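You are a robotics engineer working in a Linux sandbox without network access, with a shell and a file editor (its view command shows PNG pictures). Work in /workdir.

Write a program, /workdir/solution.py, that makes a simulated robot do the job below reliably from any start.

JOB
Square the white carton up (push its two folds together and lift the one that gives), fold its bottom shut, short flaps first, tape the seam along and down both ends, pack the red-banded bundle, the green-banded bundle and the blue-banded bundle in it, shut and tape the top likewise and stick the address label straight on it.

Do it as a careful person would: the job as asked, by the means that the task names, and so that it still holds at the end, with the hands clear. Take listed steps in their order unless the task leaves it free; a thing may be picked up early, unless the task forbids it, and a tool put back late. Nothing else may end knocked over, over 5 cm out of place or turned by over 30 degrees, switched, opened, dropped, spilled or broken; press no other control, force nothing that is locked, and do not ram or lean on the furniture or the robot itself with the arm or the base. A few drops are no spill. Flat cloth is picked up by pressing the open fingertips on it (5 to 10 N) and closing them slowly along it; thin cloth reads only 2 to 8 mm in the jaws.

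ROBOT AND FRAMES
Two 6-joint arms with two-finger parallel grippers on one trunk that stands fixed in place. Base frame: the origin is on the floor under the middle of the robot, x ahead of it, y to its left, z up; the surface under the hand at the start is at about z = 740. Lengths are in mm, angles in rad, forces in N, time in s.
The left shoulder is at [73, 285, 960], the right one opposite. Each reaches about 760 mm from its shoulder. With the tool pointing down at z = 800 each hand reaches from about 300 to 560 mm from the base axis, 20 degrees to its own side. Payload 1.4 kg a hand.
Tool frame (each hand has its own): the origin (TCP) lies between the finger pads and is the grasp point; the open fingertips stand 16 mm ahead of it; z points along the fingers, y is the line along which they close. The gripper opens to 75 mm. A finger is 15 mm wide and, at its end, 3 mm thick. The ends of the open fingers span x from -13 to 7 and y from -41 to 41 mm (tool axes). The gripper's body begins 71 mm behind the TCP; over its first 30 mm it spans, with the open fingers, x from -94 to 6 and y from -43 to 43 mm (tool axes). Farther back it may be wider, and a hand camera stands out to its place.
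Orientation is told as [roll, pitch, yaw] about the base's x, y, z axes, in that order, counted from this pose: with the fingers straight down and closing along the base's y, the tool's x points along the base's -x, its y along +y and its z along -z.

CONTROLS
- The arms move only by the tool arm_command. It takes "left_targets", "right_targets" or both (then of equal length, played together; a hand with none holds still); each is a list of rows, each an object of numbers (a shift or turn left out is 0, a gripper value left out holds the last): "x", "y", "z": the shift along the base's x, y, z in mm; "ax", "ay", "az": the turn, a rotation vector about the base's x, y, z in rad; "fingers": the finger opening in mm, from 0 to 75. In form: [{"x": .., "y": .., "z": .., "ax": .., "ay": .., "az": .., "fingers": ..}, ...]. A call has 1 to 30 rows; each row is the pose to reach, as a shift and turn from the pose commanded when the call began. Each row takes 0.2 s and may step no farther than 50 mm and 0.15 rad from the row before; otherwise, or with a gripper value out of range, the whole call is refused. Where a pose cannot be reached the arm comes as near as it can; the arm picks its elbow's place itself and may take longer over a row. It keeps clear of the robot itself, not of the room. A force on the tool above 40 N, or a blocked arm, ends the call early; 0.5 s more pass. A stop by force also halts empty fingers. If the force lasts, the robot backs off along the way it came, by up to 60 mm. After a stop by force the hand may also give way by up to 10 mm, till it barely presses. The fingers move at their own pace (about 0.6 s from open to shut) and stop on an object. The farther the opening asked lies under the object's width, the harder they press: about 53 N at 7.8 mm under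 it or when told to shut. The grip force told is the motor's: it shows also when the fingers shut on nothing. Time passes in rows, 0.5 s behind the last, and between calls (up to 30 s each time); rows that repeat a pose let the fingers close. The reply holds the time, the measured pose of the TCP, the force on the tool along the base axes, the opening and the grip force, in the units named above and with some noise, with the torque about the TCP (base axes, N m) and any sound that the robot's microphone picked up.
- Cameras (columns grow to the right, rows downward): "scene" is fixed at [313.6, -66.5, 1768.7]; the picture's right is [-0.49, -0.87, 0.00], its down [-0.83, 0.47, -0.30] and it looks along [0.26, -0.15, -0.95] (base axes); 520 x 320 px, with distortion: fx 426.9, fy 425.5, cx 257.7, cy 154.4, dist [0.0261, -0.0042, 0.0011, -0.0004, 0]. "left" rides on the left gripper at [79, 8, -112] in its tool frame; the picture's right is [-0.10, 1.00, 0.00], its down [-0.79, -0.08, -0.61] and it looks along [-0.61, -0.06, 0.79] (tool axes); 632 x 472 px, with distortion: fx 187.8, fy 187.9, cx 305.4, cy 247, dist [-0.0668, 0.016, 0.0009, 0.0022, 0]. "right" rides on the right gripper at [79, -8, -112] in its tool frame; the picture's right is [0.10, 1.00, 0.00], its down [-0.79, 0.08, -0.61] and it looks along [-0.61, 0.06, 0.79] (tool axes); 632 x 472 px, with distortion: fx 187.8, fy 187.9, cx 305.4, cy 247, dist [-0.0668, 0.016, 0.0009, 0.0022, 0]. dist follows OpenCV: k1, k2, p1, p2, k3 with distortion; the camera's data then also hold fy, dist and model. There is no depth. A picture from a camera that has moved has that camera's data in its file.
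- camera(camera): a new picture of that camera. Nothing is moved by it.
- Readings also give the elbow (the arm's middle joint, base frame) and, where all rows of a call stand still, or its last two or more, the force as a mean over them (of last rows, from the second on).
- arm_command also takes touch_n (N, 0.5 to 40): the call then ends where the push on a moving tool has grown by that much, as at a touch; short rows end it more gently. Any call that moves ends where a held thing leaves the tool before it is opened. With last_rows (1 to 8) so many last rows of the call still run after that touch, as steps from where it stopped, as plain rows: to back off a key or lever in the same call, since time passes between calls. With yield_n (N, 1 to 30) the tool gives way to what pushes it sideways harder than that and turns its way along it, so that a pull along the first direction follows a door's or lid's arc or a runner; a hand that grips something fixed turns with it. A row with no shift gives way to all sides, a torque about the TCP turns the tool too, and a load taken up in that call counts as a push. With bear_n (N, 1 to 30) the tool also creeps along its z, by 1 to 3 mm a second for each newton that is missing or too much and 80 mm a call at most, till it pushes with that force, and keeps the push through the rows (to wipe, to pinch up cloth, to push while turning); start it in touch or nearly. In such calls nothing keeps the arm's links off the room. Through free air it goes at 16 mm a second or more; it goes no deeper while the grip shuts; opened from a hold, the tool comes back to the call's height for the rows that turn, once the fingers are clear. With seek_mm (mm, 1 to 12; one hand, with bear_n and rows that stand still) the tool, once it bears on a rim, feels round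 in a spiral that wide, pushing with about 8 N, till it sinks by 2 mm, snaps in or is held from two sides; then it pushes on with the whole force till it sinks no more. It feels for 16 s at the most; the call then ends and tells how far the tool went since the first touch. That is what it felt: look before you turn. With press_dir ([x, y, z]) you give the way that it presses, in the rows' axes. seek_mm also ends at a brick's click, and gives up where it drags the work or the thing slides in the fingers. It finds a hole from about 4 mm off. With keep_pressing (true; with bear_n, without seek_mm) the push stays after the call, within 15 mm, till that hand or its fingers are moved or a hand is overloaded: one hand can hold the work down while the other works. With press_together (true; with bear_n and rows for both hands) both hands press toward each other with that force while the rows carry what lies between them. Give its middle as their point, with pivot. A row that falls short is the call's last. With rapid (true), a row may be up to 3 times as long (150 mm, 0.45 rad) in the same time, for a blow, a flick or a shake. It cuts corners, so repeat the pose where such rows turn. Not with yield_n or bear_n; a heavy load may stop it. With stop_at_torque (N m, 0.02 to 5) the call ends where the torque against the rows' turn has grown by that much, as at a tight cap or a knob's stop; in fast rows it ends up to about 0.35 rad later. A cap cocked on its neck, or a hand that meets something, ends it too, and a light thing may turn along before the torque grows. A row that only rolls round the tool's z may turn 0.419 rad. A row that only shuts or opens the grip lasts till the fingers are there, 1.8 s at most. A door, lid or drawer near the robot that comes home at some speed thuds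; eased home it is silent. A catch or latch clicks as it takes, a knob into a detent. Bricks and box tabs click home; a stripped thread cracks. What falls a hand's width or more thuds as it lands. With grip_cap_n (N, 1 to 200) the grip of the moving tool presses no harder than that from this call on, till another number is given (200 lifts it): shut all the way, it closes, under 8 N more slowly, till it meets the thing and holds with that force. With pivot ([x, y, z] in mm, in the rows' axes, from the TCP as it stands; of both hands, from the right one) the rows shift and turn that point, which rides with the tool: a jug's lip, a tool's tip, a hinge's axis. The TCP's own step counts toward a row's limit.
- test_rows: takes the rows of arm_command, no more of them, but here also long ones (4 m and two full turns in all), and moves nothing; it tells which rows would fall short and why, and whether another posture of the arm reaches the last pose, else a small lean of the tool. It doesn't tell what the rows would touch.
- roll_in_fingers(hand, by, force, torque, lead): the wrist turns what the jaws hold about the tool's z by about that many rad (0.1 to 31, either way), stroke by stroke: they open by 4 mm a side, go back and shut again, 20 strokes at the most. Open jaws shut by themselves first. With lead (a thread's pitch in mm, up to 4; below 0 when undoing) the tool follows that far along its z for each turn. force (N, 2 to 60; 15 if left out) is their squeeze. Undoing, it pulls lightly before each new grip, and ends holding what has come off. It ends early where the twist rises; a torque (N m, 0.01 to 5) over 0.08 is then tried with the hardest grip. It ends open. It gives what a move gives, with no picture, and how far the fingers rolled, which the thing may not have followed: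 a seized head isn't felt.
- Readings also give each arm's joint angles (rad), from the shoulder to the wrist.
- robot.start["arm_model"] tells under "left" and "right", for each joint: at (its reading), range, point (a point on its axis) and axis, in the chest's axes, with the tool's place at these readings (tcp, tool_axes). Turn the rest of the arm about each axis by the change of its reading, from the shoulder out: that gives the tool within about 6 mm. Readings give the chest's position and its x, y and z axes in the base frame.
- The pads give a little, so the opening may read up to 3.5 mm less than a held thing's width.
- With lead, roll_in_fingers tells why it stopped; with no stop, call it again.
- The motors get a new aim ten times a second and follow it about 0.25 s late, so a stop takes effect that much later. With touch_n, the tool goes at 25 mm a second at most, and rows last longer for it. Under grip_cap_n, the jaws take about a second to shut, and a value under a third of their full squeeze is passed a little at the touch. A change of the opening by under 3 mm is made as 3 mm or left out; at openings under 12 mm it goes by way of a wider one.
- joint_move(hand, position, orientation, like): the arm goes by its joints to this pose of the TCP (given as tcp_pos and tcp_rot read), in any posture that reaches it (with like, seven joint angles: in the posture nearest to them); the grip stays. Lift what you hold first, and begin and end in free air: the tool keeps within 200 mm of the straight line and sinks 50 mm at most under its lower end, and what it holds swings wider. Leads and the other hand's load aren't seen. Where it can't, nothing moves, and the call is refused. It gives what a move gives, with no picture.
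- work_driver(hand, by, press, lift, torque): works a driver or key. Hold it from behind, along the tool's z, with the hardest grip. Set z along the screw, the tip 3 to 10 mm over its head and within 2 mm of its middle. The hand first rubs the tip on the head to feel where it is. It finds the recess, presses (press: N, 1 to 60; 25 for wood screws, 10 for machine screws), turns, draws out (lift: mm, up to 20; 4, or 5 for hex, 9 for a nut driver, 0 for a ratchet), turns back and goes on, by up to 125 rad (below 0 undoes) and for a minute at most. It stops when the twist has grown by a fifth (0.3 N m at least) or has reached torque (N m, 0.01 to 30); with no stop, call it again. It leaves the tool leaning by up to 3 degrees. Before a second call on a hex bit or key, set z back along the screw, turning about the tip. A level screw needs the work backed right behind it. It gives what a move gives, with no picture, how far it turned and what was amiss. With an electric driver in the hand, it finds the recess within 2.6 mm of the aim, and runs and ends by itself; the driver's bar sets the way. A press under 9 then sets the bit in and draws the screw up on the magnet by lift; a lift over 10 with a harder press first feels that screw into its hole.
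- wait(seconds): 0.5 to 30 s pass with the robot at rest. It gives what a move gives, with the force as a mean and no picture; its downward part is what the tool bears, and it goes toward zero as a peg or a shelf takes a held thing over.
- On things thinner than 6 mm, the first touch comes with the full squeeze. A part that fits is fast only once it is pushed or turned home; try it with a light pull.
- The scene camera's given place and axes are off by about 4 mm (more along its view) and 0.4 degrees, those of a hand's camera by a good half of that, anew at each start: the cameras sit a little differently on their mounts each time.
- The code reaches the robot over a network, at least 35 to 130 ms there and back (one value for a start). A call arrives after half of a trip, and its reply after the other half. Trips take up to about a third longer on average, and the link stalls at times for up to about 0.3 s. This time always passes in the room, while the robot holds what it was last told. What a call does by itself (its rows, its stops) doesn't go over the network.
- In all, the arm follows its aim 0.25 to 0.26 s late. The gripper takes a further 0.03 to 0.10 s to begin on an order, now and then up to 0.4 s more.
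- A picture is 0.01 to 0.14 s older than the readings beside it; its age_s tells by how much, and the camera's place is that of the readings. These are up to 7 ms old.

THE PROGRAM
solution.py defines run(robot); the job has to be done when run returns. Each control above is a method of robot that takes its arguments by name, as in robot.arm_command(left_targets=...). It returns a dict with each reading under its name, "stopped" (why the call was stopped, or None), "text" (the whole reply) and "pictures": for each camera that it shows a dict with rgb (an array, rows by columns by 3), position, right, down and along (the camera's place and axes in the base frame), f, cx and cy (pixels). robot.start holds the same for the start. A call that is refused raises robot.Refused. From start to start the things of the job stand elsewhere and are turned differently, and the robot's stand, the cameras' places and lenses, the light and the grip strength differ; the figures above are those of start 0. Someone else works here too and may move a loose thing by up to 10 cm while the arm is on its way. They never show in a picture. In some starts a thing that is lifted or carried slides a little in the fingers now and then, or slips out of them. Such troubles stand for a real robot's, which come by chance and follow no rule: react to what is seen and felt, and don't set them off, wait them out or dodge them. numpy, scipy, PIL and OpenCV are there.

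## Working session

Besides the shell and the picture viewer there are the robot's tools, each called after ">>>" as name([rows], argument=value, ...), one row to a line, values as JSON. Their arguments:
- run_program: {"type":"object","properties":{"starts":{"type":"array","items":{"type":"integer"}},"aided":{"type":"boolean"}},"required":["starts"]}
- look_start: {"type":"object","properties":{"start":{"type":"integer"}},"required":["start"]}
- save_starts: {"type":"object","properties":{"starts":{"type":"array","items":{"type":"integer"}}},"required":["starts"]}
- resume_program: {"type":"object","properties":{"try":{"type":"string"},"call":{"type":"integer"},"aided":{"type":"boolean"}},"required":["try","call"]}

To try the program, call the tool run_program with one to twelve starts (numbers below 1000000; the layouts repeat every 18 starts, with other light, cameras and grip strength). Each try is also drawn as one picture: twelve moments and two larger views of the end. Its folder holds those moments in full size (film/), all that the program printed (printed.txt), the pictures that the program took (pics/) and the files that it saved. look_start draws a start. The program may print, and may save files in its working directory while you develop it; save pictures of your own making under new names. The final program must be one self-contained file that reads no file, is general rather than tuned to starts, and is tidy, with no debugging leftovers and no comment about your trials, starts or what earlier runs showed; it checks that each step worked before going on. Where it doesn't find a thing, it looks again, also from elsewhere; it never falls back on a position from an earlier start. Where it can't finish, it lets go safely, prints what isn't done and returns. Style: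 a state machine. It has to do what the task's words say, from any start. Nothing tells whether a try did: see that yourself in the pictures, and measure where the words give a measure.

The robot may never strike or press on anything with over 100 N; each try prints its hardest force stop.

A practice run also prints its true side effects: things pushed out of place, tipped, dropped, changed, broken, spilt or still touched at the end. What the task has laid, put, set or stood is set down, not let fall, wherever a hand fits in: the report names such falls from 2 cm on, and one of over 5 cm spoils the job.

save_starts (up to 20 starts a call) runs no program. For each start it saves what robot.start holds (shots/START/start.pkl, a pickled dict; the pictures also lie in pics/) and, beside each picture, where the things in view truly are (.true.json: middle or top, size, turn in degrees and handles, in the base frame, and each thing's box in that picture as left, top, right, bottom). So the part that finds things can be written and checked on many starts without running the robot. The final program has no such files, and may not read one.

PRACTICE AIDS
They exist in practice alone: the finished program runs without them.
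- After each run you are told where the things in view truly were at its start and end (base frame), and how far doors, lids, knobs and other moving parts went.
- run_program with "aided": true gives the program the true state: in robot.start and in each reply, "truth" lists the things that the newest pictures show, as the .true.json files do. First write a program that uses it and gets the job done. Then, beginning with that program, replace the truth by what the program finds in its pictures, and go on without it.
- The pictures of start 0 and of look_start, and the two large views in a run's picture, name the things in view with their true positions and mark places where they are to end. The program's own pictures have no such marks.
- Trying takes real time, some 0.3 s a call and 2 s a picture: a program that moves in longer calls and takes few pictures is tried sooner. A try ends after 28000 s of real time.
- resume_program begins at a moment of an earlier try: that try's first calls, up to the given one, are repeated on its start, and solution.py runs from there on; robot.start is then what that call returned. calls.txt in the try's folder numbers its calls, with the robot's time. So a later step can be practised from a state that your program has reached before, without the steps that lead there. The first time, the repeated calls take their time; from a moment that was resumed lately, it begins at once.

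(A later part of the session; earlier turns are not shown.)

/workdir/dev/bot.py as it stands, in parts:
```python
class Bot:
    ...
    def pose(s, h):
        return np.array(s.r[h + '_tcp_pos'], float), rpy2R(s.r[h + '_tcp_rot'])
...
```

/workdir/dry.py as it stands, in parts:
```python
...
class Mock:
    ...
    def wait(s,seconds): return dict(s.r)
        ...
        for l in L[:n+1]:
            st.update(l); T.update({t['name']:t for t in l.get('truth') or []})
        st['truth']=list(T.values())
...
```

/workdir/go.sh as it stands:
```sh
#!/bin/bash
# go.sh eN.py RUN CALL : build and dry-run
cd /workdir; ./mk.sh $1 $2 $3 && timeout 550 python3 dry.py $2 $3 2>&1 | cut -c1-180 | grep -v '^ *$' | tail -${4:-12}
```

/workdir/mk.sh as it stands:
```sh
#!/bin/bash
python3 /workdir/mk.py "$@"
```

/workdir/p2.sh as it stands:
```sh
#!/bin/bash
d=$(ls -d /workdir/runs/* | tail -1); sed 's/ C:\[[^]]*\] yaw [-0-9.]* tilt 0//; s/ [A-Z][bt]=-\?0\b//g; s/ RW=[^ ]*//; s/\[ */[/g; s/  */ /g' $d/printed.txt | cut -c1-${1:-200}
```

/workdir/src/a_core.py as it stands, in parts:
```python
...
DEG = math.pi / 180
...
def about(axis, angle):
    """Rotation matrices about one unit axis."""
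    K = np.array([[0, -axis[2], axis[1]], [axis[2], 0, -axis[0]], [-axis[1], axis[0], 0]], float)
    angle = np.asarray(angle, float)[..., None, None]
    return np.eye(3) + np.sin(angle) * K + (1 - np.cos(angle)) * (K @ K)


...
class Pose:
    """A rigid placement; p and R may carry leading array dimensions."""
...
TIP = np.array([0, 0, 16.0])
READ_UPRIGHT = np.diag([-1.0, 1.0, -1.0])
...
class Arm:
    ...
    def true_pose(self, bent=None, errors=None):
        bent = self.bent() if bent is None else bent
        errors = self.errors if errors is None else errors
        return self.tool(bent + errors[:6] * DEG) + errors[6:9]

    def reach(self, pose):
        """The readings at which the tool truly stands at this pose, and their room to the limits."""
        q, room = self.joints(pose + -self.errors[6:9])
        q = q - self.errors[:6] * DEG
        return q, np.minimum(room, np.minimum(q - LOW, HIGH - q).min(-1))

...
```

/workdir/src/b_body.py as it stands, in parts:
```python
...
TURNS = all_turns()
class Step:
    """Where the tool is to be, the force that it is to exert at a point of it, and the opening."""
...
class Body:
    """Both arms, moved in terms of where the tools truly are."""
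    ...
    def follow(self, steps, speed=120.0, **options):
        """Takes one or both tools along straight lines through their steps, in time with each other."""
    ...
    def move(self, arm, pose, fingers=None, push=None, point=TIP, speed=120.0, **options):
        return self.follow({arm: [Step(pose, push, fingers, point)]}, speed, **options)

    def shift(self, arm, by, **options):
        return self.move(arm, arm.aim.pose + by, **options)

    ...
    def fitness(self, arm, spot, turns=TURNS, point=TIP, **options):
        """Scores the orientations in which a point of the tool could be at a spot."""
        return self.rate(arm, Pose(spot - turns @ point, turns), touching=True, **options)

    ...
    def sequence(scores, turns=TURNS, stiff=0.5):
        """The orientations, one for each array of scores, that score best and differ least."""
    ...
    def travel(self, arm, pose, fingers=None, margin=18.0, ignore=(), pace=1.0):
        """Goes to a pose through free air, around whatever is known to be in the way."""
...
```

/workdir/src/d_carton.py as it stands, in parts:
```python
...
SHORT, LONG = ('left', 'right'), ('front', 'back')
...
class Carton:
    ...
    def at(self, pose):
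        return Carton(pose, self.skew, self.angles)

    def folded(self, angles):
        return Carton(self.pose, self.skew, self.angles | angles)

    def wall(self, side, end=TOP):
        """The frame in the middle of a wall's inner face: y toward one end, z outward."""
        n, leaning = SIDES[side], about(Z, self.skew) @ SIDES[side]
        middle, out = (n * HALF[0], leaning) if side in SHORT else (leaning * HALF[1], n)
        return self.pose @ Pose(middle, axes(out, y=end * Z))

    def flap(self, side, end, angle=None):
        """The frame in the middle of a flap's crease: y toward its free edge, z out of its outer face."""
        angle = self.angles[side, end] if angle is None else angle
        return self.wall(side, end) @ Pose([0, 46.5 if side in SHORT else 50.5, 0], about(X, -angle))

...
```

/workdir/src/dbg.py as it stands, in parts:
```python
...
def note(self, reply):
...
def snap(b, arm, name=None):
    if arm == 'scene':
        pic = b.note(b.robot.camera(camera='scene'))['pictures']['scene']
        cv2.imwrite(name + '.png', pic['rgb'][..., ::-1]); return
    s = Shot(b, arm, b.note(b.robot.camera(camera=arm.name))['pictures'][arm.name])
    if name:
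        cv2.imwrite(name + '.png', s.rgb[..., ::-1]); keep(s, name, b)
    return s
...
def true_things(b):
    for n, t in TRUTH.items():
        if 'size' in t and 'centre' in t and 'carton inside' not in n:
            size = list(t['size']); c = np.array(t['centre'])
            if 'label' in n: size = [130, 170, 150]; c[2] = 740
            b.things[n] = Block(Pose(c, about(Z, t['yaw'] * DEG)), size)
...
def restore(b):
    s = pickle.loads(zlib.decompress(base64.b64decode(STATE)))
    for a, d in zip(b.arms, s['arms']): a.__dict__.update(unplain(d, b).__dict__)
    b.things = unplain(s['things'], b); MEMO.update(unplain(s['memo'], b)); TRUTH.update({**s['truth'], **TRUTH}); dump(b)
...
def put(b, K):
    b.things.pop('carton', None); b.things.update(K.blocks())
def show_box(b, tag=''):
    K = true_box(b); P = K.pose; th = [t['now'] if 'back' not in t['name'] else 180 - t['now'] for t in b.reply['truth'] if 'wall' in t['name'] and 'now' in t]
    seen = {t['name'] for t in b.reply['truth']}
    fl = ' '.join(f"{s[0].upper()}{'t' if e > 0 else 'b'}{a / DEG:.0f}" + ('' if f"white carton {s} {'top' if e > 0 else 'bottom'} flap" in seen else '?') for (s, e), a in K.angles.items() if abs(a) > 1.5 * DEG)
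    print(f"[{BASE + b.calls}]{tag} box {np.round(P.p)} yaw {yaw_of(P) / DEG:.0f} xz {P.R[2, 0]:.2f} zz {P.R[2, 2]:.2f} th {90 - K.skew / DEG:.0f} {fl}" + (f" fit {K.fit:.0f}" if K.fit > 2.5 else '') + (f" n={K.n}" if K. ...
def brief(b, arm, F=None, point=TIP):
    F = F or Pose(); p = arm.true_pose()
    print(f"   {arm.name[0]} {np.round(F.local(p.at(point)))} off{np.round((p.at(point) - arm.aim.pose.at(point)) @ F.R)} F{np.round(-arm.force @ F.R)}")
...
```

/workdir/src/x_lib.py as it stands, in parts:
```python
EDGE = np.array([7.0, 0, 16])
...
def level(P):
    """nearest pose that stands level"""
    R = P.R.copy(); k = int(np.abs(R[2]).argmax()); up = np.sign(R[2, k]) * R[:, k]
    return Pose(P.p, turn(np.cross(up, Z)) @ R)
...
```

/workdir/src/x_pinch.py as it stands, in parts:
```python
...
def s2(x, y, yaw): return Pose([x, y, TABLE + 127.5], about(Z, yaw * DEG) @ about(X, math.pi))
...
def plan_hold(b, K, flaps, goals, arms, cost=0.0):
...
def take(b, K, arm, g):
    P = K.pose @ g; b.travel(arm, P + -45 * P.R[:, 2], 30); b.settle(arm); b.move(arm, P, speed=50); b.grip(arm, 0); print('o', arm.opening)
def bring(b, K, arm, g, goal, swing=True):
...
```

>>> resume_program(try="032_start1", call=75, aided=true)

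```text
start 1: the program ran to its end; ended at 143 s after 17 calls; force stops 0; side effects: none; picture: runs/039_start1/film.png
truly, at the start (base frame, mm): red-banded bundle middle [689.0, 39.0, 757.0], turned 144.0 degrees; white carton inside top [359.0, -190.0, 818.0], turned -107.0 degrees; green-banded bundle middle [497.0, -15.0, 757.0], turned 33.0 degrees; blue-banded bundle middle [592.0, -75.0, 757.0], turned -135.0 degrees; address label middle [763.0, -82.0, 815.0], turned -155.0 degrees; white carton left bottom flap middle [331.0, -145.0, 748.0], turned to 0.0 degrees (shut 90.0, open 0.0); white carton front bottom flap middle [317.0, -177.0, 742.0], turned to 0.0 degrees (shut 90.0, open 0.0); white carton left wall middle [412.0, -169.0, 748.0], turned to 2.0 degrees (shut 90.0, open 0.0); white carton back bottom flap middle [274.0, -321.0, 751.0], turned to 0.0 degrees (shut 90.0, open 0.0); white carton back wall middle [359.0, -346.0, 751.0], turned to 178.0 degrees (shut 90.0, open 0.0); white carton left top flap middle [494.0, -193.0, 748.0], turned to 0.0 degrees (shut 90.0, open 0.0); white carton front top flap middle [487.0, -228.0, 742.0], turned to 0.0 degrees (shut 90.0, open 0.0); white carton back top flap middle [444.0, -372.0, 751.0], turned to 0.0 degrees (shut 90.0, open 0.0); red tape gun middle [199.0, -571.0, 769.0], turned -15.0 degrees; carton leaflet middle [647.0, -493.0, 873.0], turned -129.0 degrees
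truly, at the end (base frame, mm): white carton middle [419.0, -99.0, 866.0], turned 14.0 degrees; red-banded bundle middle [703.0, 54.0, 757.0], turned 141.0 degrees; green-banded bundle middle [618.0, 105.0, 757.0], turned 43.0 degrees; blue-banded bundle middle [647.0, 2.0, 757.0], turned -129.0 degrees; address label middle [763.0, -82.0, 815.0], turned -155.0 degrees; white carton left bottom flap middle [342.0, -54.0, 951.0], turned to -0.8 degrees (shut 90.0, open 0.0); white carton front bottom flap middle [419.0, -99.0, 955.0], turned to 0.0 degrees (shut 90.0, open 0.0); white carton left wall middle [343.0, -55.0, 866.0], turned to 50.6 degrees (shut 90.0, open 0.0); white carton back bottom flap middle [483.0, 39.0, 955.0], turned to 1.4 degrees (shut 90.0, open 0.0); white carton right bottom flap middle [560.0, -4.0, 951.0], turned to -0.0 degrees (shut 90.0, open 0.0); white carton back wall middle [483.0, 40.0, 866.0], turned to 129.4 degrees (shut 90.0, open 0.0); white carton left top flap middle [343.0, -55.0, 782.0], turned to 1.1 degrees (shut 90.0, open 0.0); white carton right wall middle [560.0, -4.0, 866.0], turned to 50.6 degrees (shut 90.0, open 0.0); white carton front top flap middle [419.0, -98.0, 778.0], turned to 0.3 degrees (shut 90.0, open 0.0); red tape gun middle [199.0, -571.0, 769.0], turned -15.0 degrees; white carton back top flap middle [483.0, 40.0, 778.0], turned to 0.3 degrees (shut 90.0, open 0.0)
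truly, parts that move: white carton left bottom flap turns from 90 (shut) to 0 (open) degrees: 0 at the start, -4.8 to 3.1 on the way, -0.8 at the end; white carton front bottom flap turns from 90 (shut) to 0 (open) degrees: 0 at the start, 0 to 0 on the way, 0 at the end; white carton left wall turns from 90 (shut) to 0 (open) degrees: 2 at the start, 2 to 94.3 on the way, 50.6 at the end; white carton back bottom flap turns from 90 (shut) to 0 (open) degrees: 0 at the start, 0 to 1.9 on the way, 1.4 at the end; white carton back wall turns from 90 (shut) to 0 (open) degrees: 178 at the start, 85.7 to 178 on the way, 129.4 at the end; white carton left top flap turns from 90 (shut) to 0 (open) degrees: 0 at the start, 0 to 1.2 on the way, 1.1 at the end; white carton front top flap turns from 90 (shut) to 0 (open) degrees: 0 at the start, 0 to 0.3 on the way, 0.3 at the end; white carton back top flap turns from 90 (shut) to 0 (open) degrees: 0 at the start, 0 to 0.3 on the way, 0.3 at the end
```

```bash
cd /workdir; ./p2.sh; python3 - <<'E'
import cv2,glob,numpy as np
f=sorted(glob.glob('/workdir/runs/039*/film/*.png')); ims=[cv2.resize(cv2.imread(x),(400,300)) for x in f[3::1][:9]]
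cv2.imwrite('/workdir/v/a.png',np.vstack([np.hstack(ims[i:i+3]) for i in (0,3,6)]))
E
```

```text
[75] box [460. -96. 818.] yaw -109 xz -0.00 zz -0.00 th 94 
[76] box [460. -96. 818.] yaw -109 xz -0.00 zz -0.00 th 94 
hold left ('left', -1, 0, 67.0, 'free', 29, 1) 0.22 [440. -110. 867.5] -30
o 2.7
[84]let go box [462. -97. 819.] yaw -111 xz 0.00 zz -0.00 th 93 Lb3 Bb2
[85]grip box [462. -97. 819.] yaw -111 xz 0.00 zz -0.00 th 93 Lb3 Bb2
[86]up box [454. -96. 833.] yaw -112 xz -0.01 zz -0.05 th 93 Lb3 Bb2
[87]there box [450. -30. 889.] yaw 12 xz -0.07 zz -0.99 th 52 Lb-5
[88]down box [454. -31. 869.] yaw 13 xz -0.02 zz -1.00 th 51 Bb2
 l [341. -60. 977.] off[1. 2. 5.] F[-2. 2. -0.]
[90]free box [451. -29. 866.] yaw 14 xz -0.00 zz -1.00 th 51 
 
```

View /workdir/v/a.png

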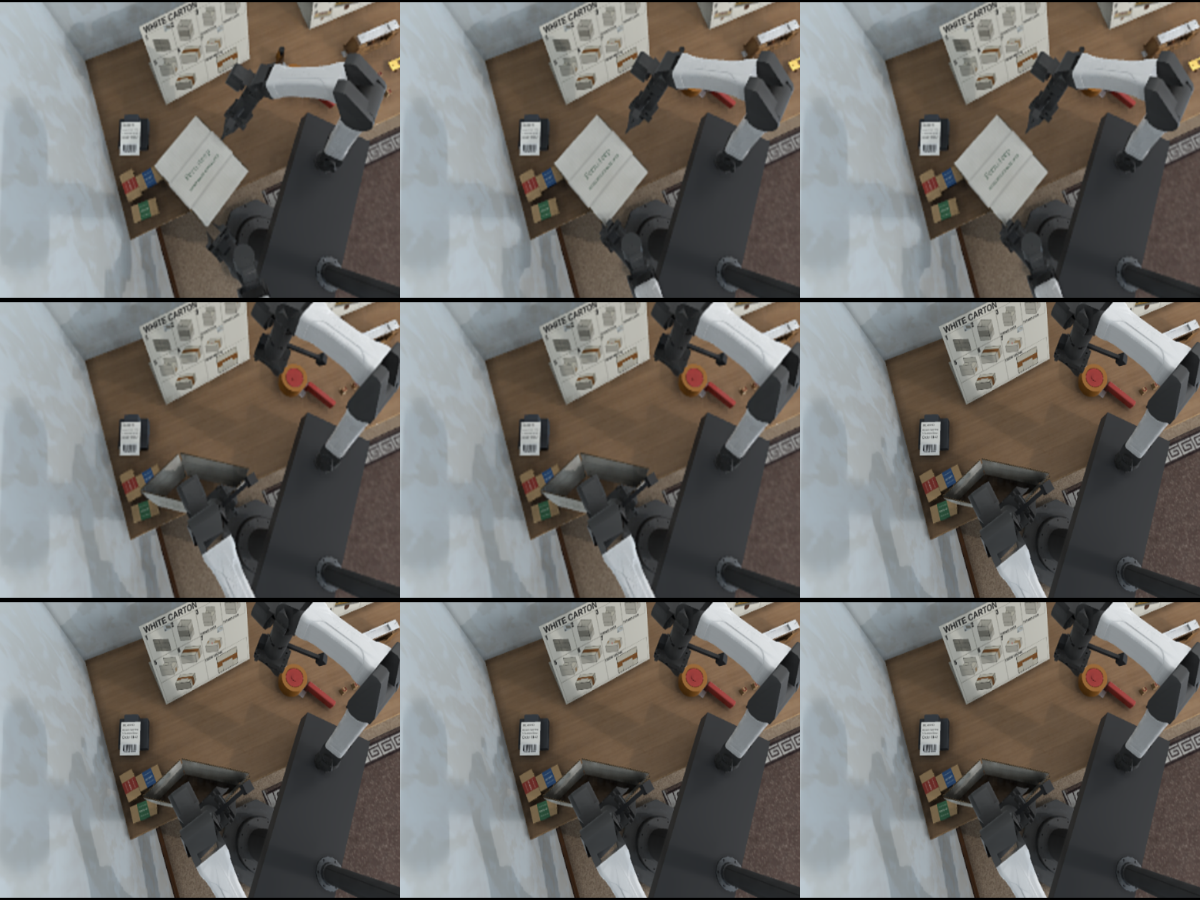

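```bash
cd /workdir; cat > src/x_fold.py <<'E'
def fold_plan(b, arm, K, side, end, angles, others, r, places, steepest=0.6, cost=0):
    """poses of a shut hand whose tip follows a flap"""
    opts = []
    for s in places:
        spots, scores = [], []
        for phi in angles:
            K2 = K.folded({(n, end): phi * DEG for n in (side, *others)}); put(b, K2); f = K2.flap(side, end)
            spots.append((f.at([s, r, 5]), f)); toward = TURNS[:, :, 2] @ f.R[:, 2]
            inward = np.clip(TURNS[:, :, 2] @ K.wall(side).R[:, 2] + 0.3, 0, None)
            scores.append(b.fitness(arm, spots[-1][0], opening=0, ignore=('arm',)) - np.clip(steepest + toward, 0, None) - inward - cost)
        turns, worst = b.sequence(scores); opts.append((worst, [(Pose(p - Rm @ TIP, Rm), f) for (p, f), Rm in zip(spots, turns)]))
    put(b, K); print('fold', side, [round(float(o[0]), 2) for o in opts]); return max(opts, key=lambda o: o[0])[1]
def fold_pair(b, K, sides, end, angles, r=55, moment=300, places=((0,), (0,))):
    L, R = b.left, b.right; sides = sorted(sides, key=lambda s: -K.wall(s).p[1] if abs(K.wall(s).R[1, 2]) > 0.5 else K.wall(s).p[0]); P = {}
    for arm, side, other, pl in zip(b.arms, sides, sides[::-1], places): P[arm] = fold_plan(b, arm, K, side, end, angles, (other,), r, pl)
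    for arm in b.arms: p, f = P[arm][0]; b.travel(arm, p + 15 * f.R[:, 2], 0)
    for k, phi in enumerate(angles):
        b.follow({a: [Step(P[a][k][0], -P[a][k][1].R[:, 2] * min(phi / 25, 1) * moment / r)] for a in b.arms}, 60); K2 = show_box(b, phi)
        for a, s in zip(b.arms, sides): brief(b, a, K2.flap(s, end))
    return P
E
cat > src/e30.py <<'E'
def run(robot):
    b = Body(robot); restore(b); L, R = b.left, b.right
    K = show_box(b); K.pose = level(K.pose)
    arm, g, goal = plan_hold(b, K, [('front', -1), ('back', -1)], [s2(440, -160, -72)], [L, R]); take(b, K, arm, g)
    K = bring(b, K, arm, g, goal); K.pose = level(K.pose); K.skew = 0; put(b, K)
    P = fold_pair(b, K, SHORT, -1, (0, 15, 30, 45, 60, 75, 90, 105, 120))
    b.note(robot.wait(seconds=2))
    b.follow({a: [Step(P[a][k][0] + 8 * P[a][k][1].R[:, 2]) for k in (-1, -3, -4, -5)] for a in b.arms}, 80); show_box(b)
    b.follow({a: [Step(a.aim.pose + 40 * Z)] for a in b.arms}, 80); show_box(b)
    for t in (3, 10, 30): b.note(robot.wait(seconds=t)); snap(b, L); show_box(b, f'wait {t}')
    print(' ' * 2500)
E
./go.sh e30.py 039 92 60 | grep -v '^  '
```

```text
state of call 90
[92] box [444. -49. 871.] yaw -1 xz 0.01 zz -0.97 th 51  fit 159
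hold left ('front', -1, -30, 67.0, 'free', 45, -1) 1.4 [ 440.  -160.   867.5] -72
o 0.0
[97]up box [444. -49. 871.] yaw -1 xz 0.01 zz -0.97 th 51  fit 159
[98]there box [444. -49. 871.] yaw -1 xz 0.01 zz -0.97 th 51  fit 159
[99]down box [444. -49. 871.] yaw -1 xz 0.01 zz -0.97 th 51  fit 159
fold left [0.86]
fold right [0.78]
[104]0 box [444. -49. 871.] yaw -1 xz 0.01 zz -0.97 th 51  fit 159
[105]15 box [444. -49. 871.] yaw -1 xz 0.01 zz -0.97 th 51  fit 159
[106]30 box [444. -49. 871.] yaw -1 xz 0.01 zz -0.97 th 51  fit 159
[107]45 box [444. -49. 871.] yaw -1 xz 0.01 zz -0.97 th 51  fit 159
[108]60 box [444. -49. 871.] yaw -1 xz 0.01 zz -0.97 th 51  fit 159
[109]75 box [444. -49. 871.] yaw -1 xz 0.01 zz -0.97 th 51  fit 159
[110]90 box [444. -49. 871.] yaw -1 xz 0.01 zz -0.97 th 51  fit 159
[111]105 box [444. -49. 871.] yaw -1 xz 0.01 zz -0.97 th 51  fit 159
[112]120 box [444. -49. 871.] yaw -1 xz 0.01 zz -0.97 th 51  fit 159
[114] box [444. -49. 871.] yaw -1 xz 0.01 zz -0.97 th 51  fit 159
[115] box [444. -49. 871.] yaw -1 xz 0.01 zz -0.97 th 51  fit 159
[117]wait 3 box [444. -49. 871.] yaw -1 xz 0.01 zz -0.97 th 51  fit 159
[119]wait 10 box [444. -49. 871.] yaw -1 xz 0.01 zz -0.97 th 51  fit 159
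[121]wait 30 box [444. -49. 871.] yaw -1 xz 0.01 zz -0.97 th 51  fit 159
```

```bash
cd /workdir; python3 - <<'E'
s=open('dry.py').read()
s=s.replace("st.update(l); T.update(","st.update(l); T={k:v for k,v in T.items() if 'white carton' not in k or not l.get('truth')}; T.update(")
open('dry.py','w').write(s)
E
./go.sh e30.py 039 92 60 | grep -v '^  ' | head -8
```

```text
state of call 90
[92] box [451. -29. 866.] yaw 14 xz -0.00 zz -1.00 th 51 
hold left ('back', -1, 59, 67.0, 'free', -59, 1) 1.4 [ 440.  -160.   867.5] -72
o 0.0
[97]up box [451. -29. 866.] yaw 14 xz -0.00 zz -1.00 th 51 
[98]there box [451. -29. 866.] yaw 14 xz -0.00 zz -1.00 th 51 
[99]down box [451. -29. 866.] yaw 14 xz -0.00 zz -1.00 th 51 
fold left [0.86]
```

>>> resume_program(try="039_start1", call=92, aided=true)

```text
start 1: the program ran to its end; ended at 232 s after 30 calls; force stops 0; side effects: order carton right bottom is still touched; order carton front bottom is still touched; picture: runs/040_start1/film.png
truly, at the start (base frame, mm): red-banded bundle middle [689.0, 39.0, 757.0], turned 144.0 degrees; white carton inside top [359.0, -190.0, 818.0], turned -107.0 degrees; green-banded bundle middle [497.0, -15.0, 757.0], turned 33.0 degrees; blue-banded bundle middle [592.0, -75.0, 757.0], turned -135.0 degrees; address label middle [763.0, -82.0, 815.0], turned -155.0 degrees; white carton left bottom flap middle [331.0, -145.0, 748.0], turned to 0.0 degrees (shut 90.0, open 0.0); white carton front bottom flap middle [317.0, -177.0, 742.0], turned to 0.0 degrees (shut 90.0, open 0.0); white carton left wall middle [412.0, -169.0, 748.0], turned to 2.0 degrees (shut 90.0, open 0.0); white carton back bottom flap middle [274.0, -321.0, 751.0], turned to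 0.0 degrees (shut 90.0, open 0.0); white carton back wall middle [359.0, -346.0, 751.0], turned to 178.0 degrees (shut 90.0, open 0.0); white carton left top flap middle [494.0, -193.0, 748.0], turned to 0.0 degrees (shut 90.0, open 0.0); white carton front top flap middle [487.0, -228.0, 742.0], turned to 0.0 degrees (shut 90.0, open 0.0); white carton back top flap middle [444.0, -372.0, 751.0], turned to 0.0 degrees (shut 90.0, open 0.0); red tape gun middle [199.0, -571.0, 769.0], turned -15.0 degrees; carton leaflet middle [647.0, -493.0, 873.0], turned -129.0 degrees
truly, at the end (base frame, mm): white carton middle [365.0, -212.0, 871.0], turned -19.0 degrees; red-banded bundle middle [703.0, 54.0, 757.0], turned 141.0 degrees; white carton inside top [389.0, -137.0, 911.0], turned -19.0 degrees; green-banded bundle middle [618.0, 105.0, 757.0], turned 43.0 degrees; blue-banded bundle middle [647.0, 2.0, 757.0], turned -129.0 degrees; address label middle [763.0, -82.0, 815.0], turned -155.0 degrees; white carton right bottom flap middle [539.0, -219.0, 961.0], turned to 1.3 degrees (shut 90.0, open 0.0); white carton back bottom flap middle [507.0, -157.0, 960.0], turned to -0.6 degrees (shut 90.0, open 0.0); white carton left bottom flap middle [331.0, -145.0, 951.0], turned to 1.3 degrees (shut 90.0, open 0.0); white carton front bottom flap middle [362.0, -207.0, 960.0], turned to -1.4 degrees (shut 90.0, open 0.0); white carton right wall middle [542.0, -225.0, 876.0], turned to 36.4 degrees (shut 90.0, open 0.0); white carton back wall middle [509.0, -164.0, 871.0], turned to 143.6 degrees (shut 90.0, open 0.0); white carton left wall middle [333.0, -150.0, 866.0], turned to 36.4 degrees (shut 90.0, open 0.0); white carton right top flap middle [543.0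, -231.0, 791.0], turned to 0.1 degrees (shut 90.0, open 0.0); white carton back top flap middle [511.0, -170.0, 782.0], turned to -0.1 degrees (shut 90.0, open 0.0); white carton front top flap middle [367.0, -219.0, 782.0], turned to -1.2 degrees (shut 90.0, open 0.0)
truly, parts that move: white carton left bottom flap turns from 90 (shut) to 0 (open) degrees: 0 at the start, -4.8 to 4.4 on the way, 1.3 at the end; white carton front bottom flap turns from 90 (shut) to 0 (open) degrees: 0 at the start, -2.6 to 0 on the way, -1.4 at the end; white carton left wall turns from 90 (shut) to 0 (open) degrees: 2 at the start, 2 to 94.3 on the way, 36.4 at the end; white carton back bottom flap turns from 90 (shut) to 0 (open) degrees: 0 at the start, -3.2 to 1.9 on the way, -0.6 at the end; white carton back wall turns from 90 (shut) to 0 (open) degrees: 178 at the start, 85.7 to 178 on the way, 143.6 at the end; white carton left top flap turns from 90 (shut) to 0 (open) degrees: 0 at the start, 0 to 1.2 on the way, 1.1 at the end; white carton front top flap turns from 90 (shut) to 0 (open) degrees: 0 at the start, -1.7 to 0.5 on the way, -1.2 at the end; white carton back top flap turns from 90 (shut) to 0 (open) degrees: 0 at the start, -4.2 to 0.3 on the way, -0.1 at the end
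```

```bash
cd /workdir; ./p2.sh | head -24; cat > film.py <<'E'
import cv2,glob,numpy as np,sys
a=sys.argv[1:]; d=sorted(glob.glob('/workdir/runs/'+(a[0] if a and a[0]!='-' else '')+'*'))[-1]; f=sorted(glob.glob(d+'/film/*.png'))
idx=[int(i) for i in a[1:]] or range(0,12,2); n=3 if len(idx)>4 else 2; w=400 if n==3 else 560
ims=[cv2.resize(cv2.imread(f[i]),(w,w*3//4),interpolation=cv2.INTER_AREA) for i in idx]
for im,i in zip(ims,idx): cv2.putText(im,f[i].split('/')[-1][:-4],(3,14),0,0.5,(0,255,255),1)
while len(ims)%n: ims.append(ims[0]*0)
cv2.imwrite('/workdir/v/a.png',np.vstack([np.hstack(ims[i:i+n]) for i in range(0,len(ims),n)]))
E
python3 film.py - 1 2 3 4 5 6
```

```text
[92] box [451. -29. 866.] yaw 14 xz -0.00 zz -1.00 th 51 
hold left ('back', -1, 59, 67.0, 'free', -59, 1) 1.4 [440. -160. 867.5] -72
o 2.7
[97]grip box [453. -40. 866.] yaw 13 xz -0.00 zz -1.00 th 50 
[98]up box [446. -32. 883.] yaw 13 xz -0.02 zz -1.00 th 50 
[99]there box [440. -163. 891.] yaw -72 xz -0.03 zz -1.00 th 50 
[100]down box [443. -163. 869.] yaw -72 xz -0.02 zz -1.00 th 48 
 l [497. -138. 978.] off[2. 1. 2.] F[-2. 2. -1.]
[102]free box [445. -161. 866.] yaw -72 xz -0.00 zz -1.00 th 48 
fold left [0.86]
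fold right [0.78]
[105]0 box [445. -165. 866.] yaw -72 xz -0.00 zz -1.00 th 48 
 l [2. 59. 15.] off[-2. 4. 6.] F[-4. 1. -1.]
 r [5. 55. 4.] off[4. -0. 3.] F[-5. -0. 0.]
[106]15 box [440. -169. 866.] yaw -50 xz 0.00 zz -1.00 th 46 
 l [-52. 65. 15.] off[-8. 11. -9.] F[1. -1. -0.]
 r [-43. 51. 1.] off[-9. -3. -5.] F[1. -1. -2.]
[107]30 box [442. -168. 866.] yaw -39 xz -0.00 zz -1.00 th 36 Lb2
 l [-66. 51. 15.] off[-4. 1. -10.] F[-2. 2. -2.]
 r [-71. 42. 1.] off[-14. -8. -10.] F[-2. -1. -1.]
[108]45 box [442. -170. 866.] yaw -33 xz 0.00 zz -1.00 th 34 Lb2
 l [-74. 40. 14.] off[-1. -1. -7.] F[-0. -1. -1.]
 r [-73. 36. -3.] off[-7. -7. -5.] F[-3. -1. -2.]
[109]60 box [441. -171. 866.] yaw -31 xz -0.00 zz -1.00 th 32 Lb3
```

View /workdir/v/a.png

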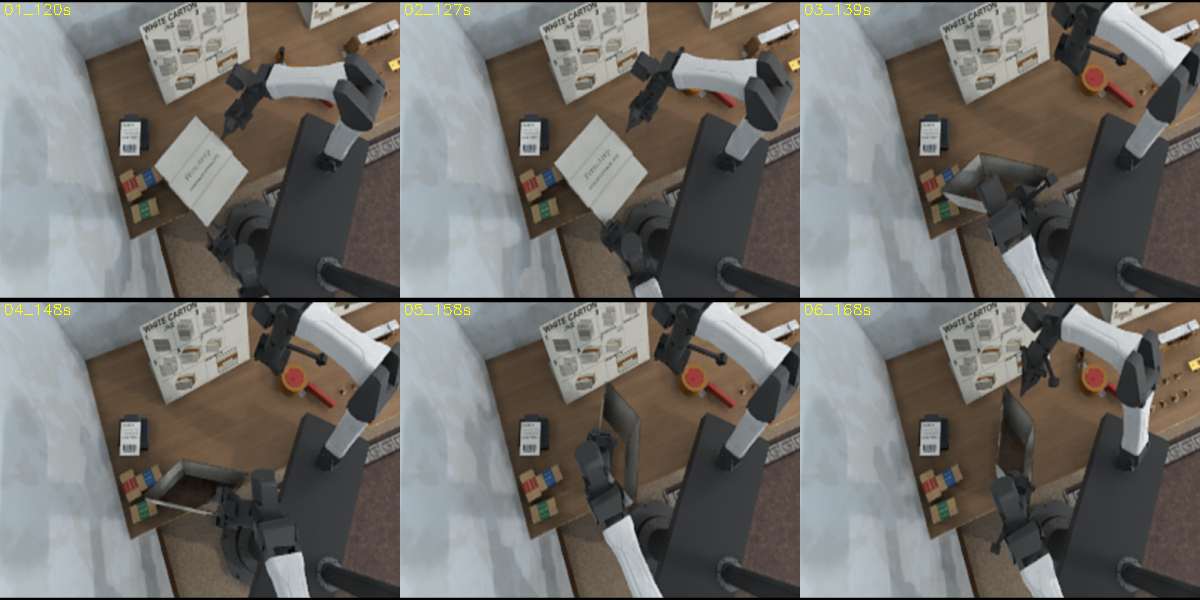

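```bash
cd /workdir; cat > src/e31.py <<'E'
def run(robot):
    b = Body(robot); restore(b); L, R = b.left, b.right
    K = show_box(b); x = K.pose.R[:, 0]; b.move(L, L.true_pose() + -25 * x + 25 * Z); K = show_box(b)
    b.travel(L, Pose([330, 150, 1000], READ_UPRIGHT)); K = show_box(b); brief(b, R, K.pose, EDGE)
    t0 = math.pi / 2 - K.skew; P = R.true_pose()
    def arc(t, N): return Step(P + 150 * ((math.cos(t * DEG) - math.cos(t0)) * x + (math.sin(t * DEG) - math.sin(t0)) * Z), -N * Z, point=EDGE)
    for t, N in ((100, 6), (110, 3), (120, 2), (135, 2), (135, 2), (120, 1), (105, 1), (95, 0)):
        b.follow({R: [arc(t, N)]}, 50); K = show_box(b, t); brief(b, R, K.pose, EDGE)
    b.shift(R, 30 * Z + 20 * x, speed=50); show_box(b, 'free')
    for t in (3, 10, 30, 30): b.note(robot.wait(seconds=t)); snap(b, L); show_box(b, f'wait {t}')
    print(' ' * 2500)
E
./go.sh e31.py 032 75 3
```

```text
state of call 73
  File "/workdir/solution.py", line 319, in command
    raise Failed(f'the {arm.name} arm cannot reach {np.round(step.pose.p)}')
<run_path>.Failed: the right arm cannot reach [ 458. -114.  860.]
```

>>> resume_program(try="032_start1", call=75, aided=true)

```text
start 1: the program crashed; ended at 121 s after 5 calls; force stops 0; side effects: order carton right is still touched; picture: runs/041_start1/film.png
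truly, at the start (base frame, mm): red-banded bundle middle [689.0, 39.0, 757.0], turned 144.0 degrees; white carton inside top [359.0, -190.0, 818.0], turned -107.0 degrees; green-banded bundle middle [497.0, -15.0, 757.0], turned 33.0 degrees; blue-banded bundle middle [592.0, -75.0, 757.0], turned -135.0 degrees; address label middle [763.0, -82.0, 815.0], turned -155.0 degrees; white carton left bottom flap middle [331.0, -145.0, 748.0], turned to 0.0 degrees (shut 90.0, open 0.0); white carton front bottom flap middle [317.0, -177.0, 742.0], turned to 0.0 degrees (shut 90.0, open 0.0); white carton left wall middle [412.0, -169.0, 748.0], turned to 2.0 degrees (shut 90.0, open 0.0); white carton back bottom flap middle [274.0, -321.0, 751.0], turned to 0.0 degrees (shut 90.0, open 0.0); white carton back wall middle [359.0, -346.0, 751.0], turned to 178.0 degrees (shut 90.0, open 0.0); white carton left top flap middle [494.0, -193.0, 748.0], turned to 0.0 degrees (shut 90.0, open 0.0); white carton front top flap middle [487.0, -228.0, 742.0], turned to 0.0 degrees (shut 90.0, open 0.0); white carton back top flap middle [444.0, -372.0, 751.0], turned to 0.0 degrees (shut 90.0, open 0.0); red tape gun middle [199.0, -571.0, 769.0], turned -15.0 degrees; carton leaflet middle [647.0, -493.0, 873.0], turned -129.0 degrees
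truly, at the end (base frame, mm): white carton middle [458.0, -101.0, 742.0], turned -109.0 degrees; red-banded bundle middle [710.0, 61.0, 757.0], turned 139.0 degrees; green-banded bundle middle [615.0, 103.0, 757.0], turned 42.0 degrees; blue-banded bundle middle [652.0, 10.0, 757.0], turned -131.0 degrees; address label middle [763.0, -82.0, 815.0], turned -155.0 degrees; white carton right wall middle [434.0, -172.0, 810.0], turned to 119.3 degrees (shut 90.0, open 0.0); white carton right top flap middle [514.0, -200.0, 810.0], turned to 0.2 degrees (shut 90.0, open 0.0); white carton right bottom flap middle [354.0, -144.0, 810.0], turned to -0.0 degrees (shut 90.0, open 0.0); white carton back wall middle [482.0, -32.0, 876.0], turned to 60.7 degrees (shut 90.0, open 0.0); white carton back top flap middle [566.0, -61.0, 876.0], turned to 0.2 degrees (shut 90.0, open 0.0); white carton back bottom flap middle [398.0, -3.0, 876.0], turned to 0.2 degrees (shut 90.0, open 0.0); white carton front top flap middle [542.0, -130.0, 742.0], turned to 0.1 degrees (shut 90.0, open 0.0); white carton front bottom flap middle [374.0, -72.0, 742.0], turned to 0.0 degrees (shut 90.0, open 0.0); white carton left wall middle [507.0, 39.0, 808.0], turned to 119.3 degrees (shut 90.0, open 0.0); white carton left top flap middle [586.0, 9.0, 809.0], turned to 3.8 degrees (shut 90.0, open 0.0); white carton left bottom flap middle [426.0, 67.0, 808.0], turned to 0.1 degrees (shut 90.0, open 0.0)
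truly, parts that move: white carton left bottom flap turns from 90 (shut) to 0 (open) degrees: 0 at the start, 0 to 0.1 on the way, 0.1 at the end; white carton front bottom flap turns from 90 (shut) to 0 (open) degrees: 0 at the start, 0 to 0 on the way, 0 at the end; white carton left wall turns from 90 (shut) to 0 (open) degrees: 2 at the start, 2 to 119.3 on the way, 119.3 at the end; white carton back bottom flap turns from 90 (shut) to 0 (open) degrees: 0 at the start, 0 to 0.2 on the way, 0.2 at the end; white carton back wall turns from 90 (shut) to 0 (open) degrees: 178 at the start, 60.7 to 178 on the way, 60.7 at the end; white carton left top flap turns from 90 (shut) to 0 (open) degrees: 0 at the start, 0 to 3.8 on the way, 3.8 at the end; white carton front top flap turns from 90 (shut) to 0 (open) degrees: 0 at the start, 0 to 0.1 on the way, 0.1 at the end; white carton back top flap turns from 90 (shut) to 0 (open) degrees: 0 at the start, 0 to 0.2 on the way, 0.2 at the end
[75] box [460. -96. 818.] yaw -109 xz -0.00 zz -0.00 th 94 
[76] box [460. -96. 818.] yaw -109 xz -0.00 zz -0.00 th 94 
[77] box [460. -96. 818.] yaw -109 xz 0.00 zz -0.00 th 94 
   r [ 98. -76.   3.] off[ 2. -3.  5.] F[-2.  7.  0.]
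[78]100 box [462. -90. 818.] yaw -109 xz -0.00 zz -0.00 th 99 Lt2
   r [ 92. -75.   3.] off[ 4. -1. -0.] F[-1.  6.  1.]
[79]110 box [466. -78. 815.] yaw -109 xz -0.00 zz 0.00 th 109 Lt3
   r [ 80. -73.   4.] off[ 4. -2.  0.] F[ 1.  3. -2.]
[80]120 box [470. -67. 809.] yaw -109 xz 0.00 zz -0.00 th 119 Lt4
   r [ 67. -67.   3.] off[ 2. -1. -1.] F[-1.  3.  1.]
Traceback (most recent call last):
  File "solution.py", line 981, in run
    b.follow({R: [arc(t, N)]}, 50); K = show_box(b, t); brief(b, R, K.pose, EDGE)
    ~~~~~~~~^^^^^^^^^^^^^^^^^^^^^^
  File "solution.py", line 356, in follow
    (start, q0), q1 = before[arm], self.command(arm, step)
                                   ~~~~~~~~~~~~^^^^^^^^^^^
  File "solution.py", line 319, in command
    raise Failed(f'the {arm.name} arm cannot reach {np.round(step.pose.p)}')
<run_path>.Failed: the right arm cannot reach [ 458. -114.  860.]
```

```bash
cd /workdir; ./p2.sh
```

```text
[75] box [460. -96. 818.] yaw -109 xz -0.00 zz -0.00 th 94 
[76] box [460. -96. 818.] yaw -109 xz -0.00 zz -0.00 th 94 
[77] box [460. -96. 818.] yaw -109 xz 0.00 zz -0.00 th 94 
 r [98. -76. 3.] off[2. -3. 5.] F[-2. 7. 0.]
[78]100 box [462. -90. 818.] yaw -109 xz -0.00 zz -0.00 th 99 Lt2
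 r [92. -75. 3.] off[4. -1. -0.] F[-1. 6. 1.]
[79]110 box [466. -78. 815.] yaw -109 xz -0.00 zz 0.00 th 109 Lt3
 r [80. -73. 4.] off[4. -2. 0.] F[1. 3. -2.]
[80]120 box [470. -67. 809.] yaw -109 xz 0.00 zz -0.00 th 119 Lt4
 r [67. -67. 3.] off[2. -1. -1.] F[-1. 3. 1.]
Traceback (most recent call last):
 File "solution.py", line 981, in run
 b.follow({R: [arc(t, N)]}, 50); K = show_box(b, t); brief(b, R, K.pose, EDGE)
 ~~~~~~~~^^^^^^^^^^^^^^^^^^^^^^
 File "solution.py", line 356, in follow
 (start, q0), q1 = before[arm], self.command(arm, step)
 ~~~~~~~~~~~~^^^^^^^^^^^
 File "solution.py", line 319, in command
 raise Failed(f'the {arm.name} arm cannot reach {np.round(step.pose.p)}')
<run_path>.Failed: the right arm cannot reach [458. -114. 860.]
```

```bash
cd /workdir; cat > src/e32.py <<'E'
def run(robot):
    b = Body(robot); restore(b); L, R = b.left, b.right
    K = show_box(b); x = K.pose.R[:, 0]; print(R.q)
    t0 = math.pi / 2 - K.skew; P = R.true_pose(); E = P.at(EDGE)
    def arc(t, N, lean=0):
        Rm = about(x, lean * DEG) @ P.R
        return Step(Pose(E + 150 * ((math.cos(t * DEG) - math.cos(t0)) * x + (math.sin(t * DEG) - math.sin(t0)) * Z) - Rm @ EDGE, Rm), -N * Z, point=EDGE)
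    for l in (-12, 12): print(l, R.reach(arc(140, 0, l).pose))
    l = max((-12, 12), key=lambda l: R.reach(arc(140, 0, l).pose)[1])
    for t, N, le in ((130, 2, l / 2), (140, 2, l), (120, 1, l / 2), (105, 1, 0), (95, 0, 0)):
        b.follow({R: [arc(t, N, le)]}, 50); K = show_box(b, t); brief(b, R, K.pose, EDGE)
    b.shift(R, 30 * Z + 20 * x, speed=50); show_box(b, 'free')
    for t in (3, 10, 30, 30): b.note(robot.wait(seconds=t)); snap(b, R); show_box(b, f'wait {t}')
    print(' ' * 2500)
E
./go.sh e32.py 041 80 30 | grep -v '^  ' | head -5
```

```text
state of call 80
[80] box [470. -67. 809.] yaw -109 xz 0.00 zz -0.00 th 119 Lt4
[0.08 0.39 1.97 0.55 1.02 1.99]
-12 (array([0.15, 0.64, 1.77, 0.66, 0.94, 2.09]), np.float64(-0.08291325560119))
12 (array([0.22, 0.44, 2.13, 0.13, 1.16, 2.1 ]), np.float64(-0.08806717633572791))
```

```bash
cd /workdir; sed -i 's/Rm = about(x, lean \* DEG) @ P.R/Rm = about(Z, lean * DEG) @ P.R/' src/e32.py; ./go.sh e32.py 041 80 30 | grep -v '^  ' | head -8
```

```text
state of call 80
[80] box [470. -67. 809.] yaw -109 xz 0.00 zz -0.00 th 119 Lt4
[0.08 0.39 1.97 0.55 1.02 1.99]
-12 (array([0.23, 0.43, 2.11, 0.2 , 1.14, 2.37]), np.float64(-0.36549844271345444))
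12 (array([0.15, 0.64, 1.75, 0.62, 0.99, 1.84]), np.float64(0.17354389072647036))
[81]130 box [470. -67. 809.] yaw -109 xz 0.00 zz -0.00 th 119 Lt4
[82]140 box [470. -67. 809.] yaw -109 xz 0.00 zz -0.00 th 119 Lt4
[83]120 box [470. -67. 809.] yaw -109 xz 0.00 zz -0.00 th 119 Lt4
```

>>> resume_program(try="041_start1", call=80, aided=true)

```text
start 1: the program ran to its end; ended at 205 s after 14 calls; force stops 0; side effects: none; picture: runs/042_start1/film.png
truly, at the start (base frame, mm): red-banded bundle middle [689.0, 39.0, 757.0], turned 144.0 degrees; white carton inside top [359.0, -190.0, 818.0], turned -107.0 degrees; green-banded bundle middle [497.0, -15.0, 757.0], turned 33.0 degrees; blue-banded bundle middle [592.0, -75.0, 757.0], turned -135.0 degrees; address label middle [763.0, -82.0, 815.0], turned -155.0 degrees; white carton left bottom flap middle [331.0, -145.0, 748.0], turned to 0.0 degrees (shut 90.0, open 0.0); white carton front bottom flap middle [317.0, -177.0, 742.0], turned to 0.0 degrees (shut 90.0, open 0.0); white carton left wall middle [412.0, -169.0, 748.0], turned to 2.0 degrees (shut 90.0, open 0.0); white carton back bottom flap middle [274.0, -321.0, 751.0], turned to 0.0 degrees (shut 90.0, open 0.0); white carton back wall middle [359.0, -346.0, 751.0], turned to 178.0 degrees (shut 90.0, open 0.0); white carton left top flap middle [494.0, -193.0, 748.0], turned to 0.0 degrees (shut 90.0, open 0.0); white carton front top flap middle [487.0, -228.0, 742.0], turned to 0.0 degrees (shut 90.0, open 0.0); white carton back top flap middle [444.0, -372.0, 751.0], turned to 0.0 degrees (shut 90.0, open 0.0); red tape gun middle [199.0, -571.0, 769.0], turned -15.0 degrees; carton leaflet middle [647.0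, -493.0, 873.0], turned -129.0 degrees
truly, at the end (base frame, mm): white carton middle [465.0, -92.0, 742.0], turned -111.0 degrees; red-banded bundle middle [722.0, 73.0, 757.0], turned 138.0 degrees; green-banded bundle middle [615.0, 103.0, 757.0], turned 42.0 degrees; blue-banded bundle middle [664.0, 22.0, 757.0], turned -132.0 degrees; address label middle [763.0, -82.0, 815.0], turned -155.0 degrees; white carton right wall middle [421.0, -208.0, 817.0], turned to 80.5 degrees (shut 90.0, open 0.0); white carton back wall middle [456.0, -115.0, 893.0], turned to 99.5 degrees (shut 90.0, open 0.0); white carton right top flap middle [500.0, -238.0, 817.0], turned to 0.2 degrees (shut 90.0, open 0.0); white carton back top flap middle [539.0, -147.0, 894.0], turned to -1.2 degrees (shut 90.0, open 0.0); white carton right bottom flap middle [341.0, -178.0, 817.0], turned to -0.0 degrees (shut 90.0, open 0.0); white carton back bottom flap middle [373.0, -84.0, 893.0], turned to 0.2 degrees (shut 90.0, open 0.0); white carton left bottom flap middle [421.0, 31.0, 818.0], turned to 0.1 degrees (shut 90.0, open 0.0); white carton front bottom flap middle [382.0, -61.0, 742.0], turned to 0.4 degrees (shut 90.0, open 0.0); white carton left wall middle [500.0, 1.0, 818.0], turned to 80.5 degrees (shut 90.0, open 0.0); white carton left top flap middle [579.0, -30.0, 818.0], turned to 1.3 degrees (shut 90.0, open 0.0); carton leaflet middle [647.0, -493.0, 873.0], turned -129.0 degrees
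truly, parts that move: white carton left bottom flap turns from 90 (shut) to 0 (open) degrees: 0 at the start, 0 to 0.1 on the way, 0.1 at the end; white carton front bottom flap turns from 90 (shut) to 0 (open) degrees: 0 at the start, 0 to 0.4 on the way, 0.4 at the end; white carton left wall turns from 90 (shut) to 0 (open) degrees: 2 at the start, 2 to 135 on the way, 80.5 at the end; white carton back bottom flap turns from 90 (shut) to 0 (open) degrees: 0 at the start, 0 to 0.2 on the way, 0.2 at the end; white carton back wall turns from 90 (shut) to 0 (open) degrees: 178 at the start, 45 to 178 on the way, 99.5 at the end; white carton left top flap turns from 90 (shut) to 0 (open) degrees: 0 at the start, 0 to 4.5 on the way, 1.3 at the end; white carton front top flap turns from 90 (shut) to 0 (open) degrees: 0 at the start, 0 to 0.1 on the way, 0 at the end; white carton back top flap turns from 90 (shut) to 0 (open) degrees: 0 at the start, -1.6 to 0.2 on the way, -1.2 at the end
```

```bash
cd /workdir; ./p2.sh
```

```text
[80] box [470. -67. 809.] yaw -109 xz 0.00 zz -0.00 th 119 Lt4
[0.08 0.39 1.97 0.55 1.02 1.99]
-12 (array([0.23, 0.43, 2.11, 0.2 , 1.14, 2.37]), np.float64(-0.36549844271345444))
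12 (array([0.15, 0.64, 1.75, 0.62, 0.99, 1.84]), np.float64(0.17354389072647036))
[81]130 box [475. -57. 801.] yaw -110 xz 0.00 zz 0.00 th 130 Lt4
 r [57. -59. 3.] off[3. 0. 1.] F[-3. 3. 4.]
[82]140 box [483. -46. 796.] yaw -111 xz 0.00 zz -0.00 th 135 Lt4 Bt-2
 r [53. -53. 4.] off[5. -8. 5.] F[-4. 4. 4.]
[83]120 box [477. -60. 810.] yaw -111 xz 0.00 zz 0.00 th 118 
 r [78. -59. 2.] off[4. 6. 2.] F[1. -0. -3.]
[84]105 box [470. -78. 817.] yaw -111 xz -0.00 zz 0.00 th 102 
 r [94. -67. 2.] off[3. 6. 0.] F[1. -1. -4.]
[85]95 box [466. -90. 819.] yaw -111 xz 0.00 zz 0.00 th 92 
 r [106. -73. 7.] off[3. 3. 4.] F[1. -0. 3.]
[86]free box [461. -104. 818.] yaw -111 xz -0.00 zz 0.00 th 81 
[88]wait 3 box [460. -104. 818.] yaw -111 xz -0.00 zz -0.00 th 80 
[90]wait 10 box [460. -104. 818.] yaw -111 xz -0.00 zz -0.00 th 80 
[92]wait 30 box [460. -104. 818.] yaw -111 xz -0.00 zz -0.00 th 80 
[94]wait 30 box [460. -104. 818.] yaw -111 xz -0.00 zz -0.00 th 80 
 
```

```bash
cd /workdir; cat > src/e30.py <<'E'
def run(robot):
    b = Body(robot); restore(b); L, R = b.left, b.right; true_things(b)
    K = show_box(b); K.pose = level(K.pose); b.travel(R, Pose([330, -420, 1000], READ_UPRIGHT))
    spots = [(x, y, a) for a in range(-60, 0, 6) for x, y in ((450, -150), (470, -110), (440, -110))]
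    arm, g, goal = plan_hold(b, K, [('left', -1)], [s2(*s) for s in spots], [L]); take(b, K, arm, g)
    K = bring(b, K, arm, g, goal); K.pose = level(K.pose)
    arm, g, goal = plan_hold(b, K, [('front', -1), ('back', -1)], [s2(440, -160, -72)], [L]); take(b, K, arm, g)
    K = bring(b, K, arm, g, goal); K.pose = level(K.pose); K.skew = 0; put(b, K)
    P = fold_pair(b, K, SHORT, -1, (0, 15, 30, 45, 60, 75, 90, 105, 120, 135))
    b.follow({a: [Step(P[a][k][0] + 8 * P[a][k][1].R[:, 2]) for k in (-1, -3, -4, -5, -6)] for a in b.arms}, 80); show_box(b)
    b.follow({a: [Step(a.aim.pose + 40 * Z)] for a in b.arms}, 80); show_box(b)
    for t in (20,): b.note(robot.wait(seconds=t)); snap(b, L); show_box(b, f'wait {t}')
    print(' ' * 2500)
E
./go.sh e30.py 042 94 90 | grep -v '^  \|box'
```

```text
state of call 86
hold left ('left', -1, 0, 67.0, 'free', 29, 1) 0.27 [ 440.  -110.   867.5] -18
o 0.0
hold left ('front', -1, -30, 67.0, 'free', 53, -1) 1.4 [ 440.  -160.   867.5] -72
o 0.0
fold left [0.68]
fold right [0.44]
```

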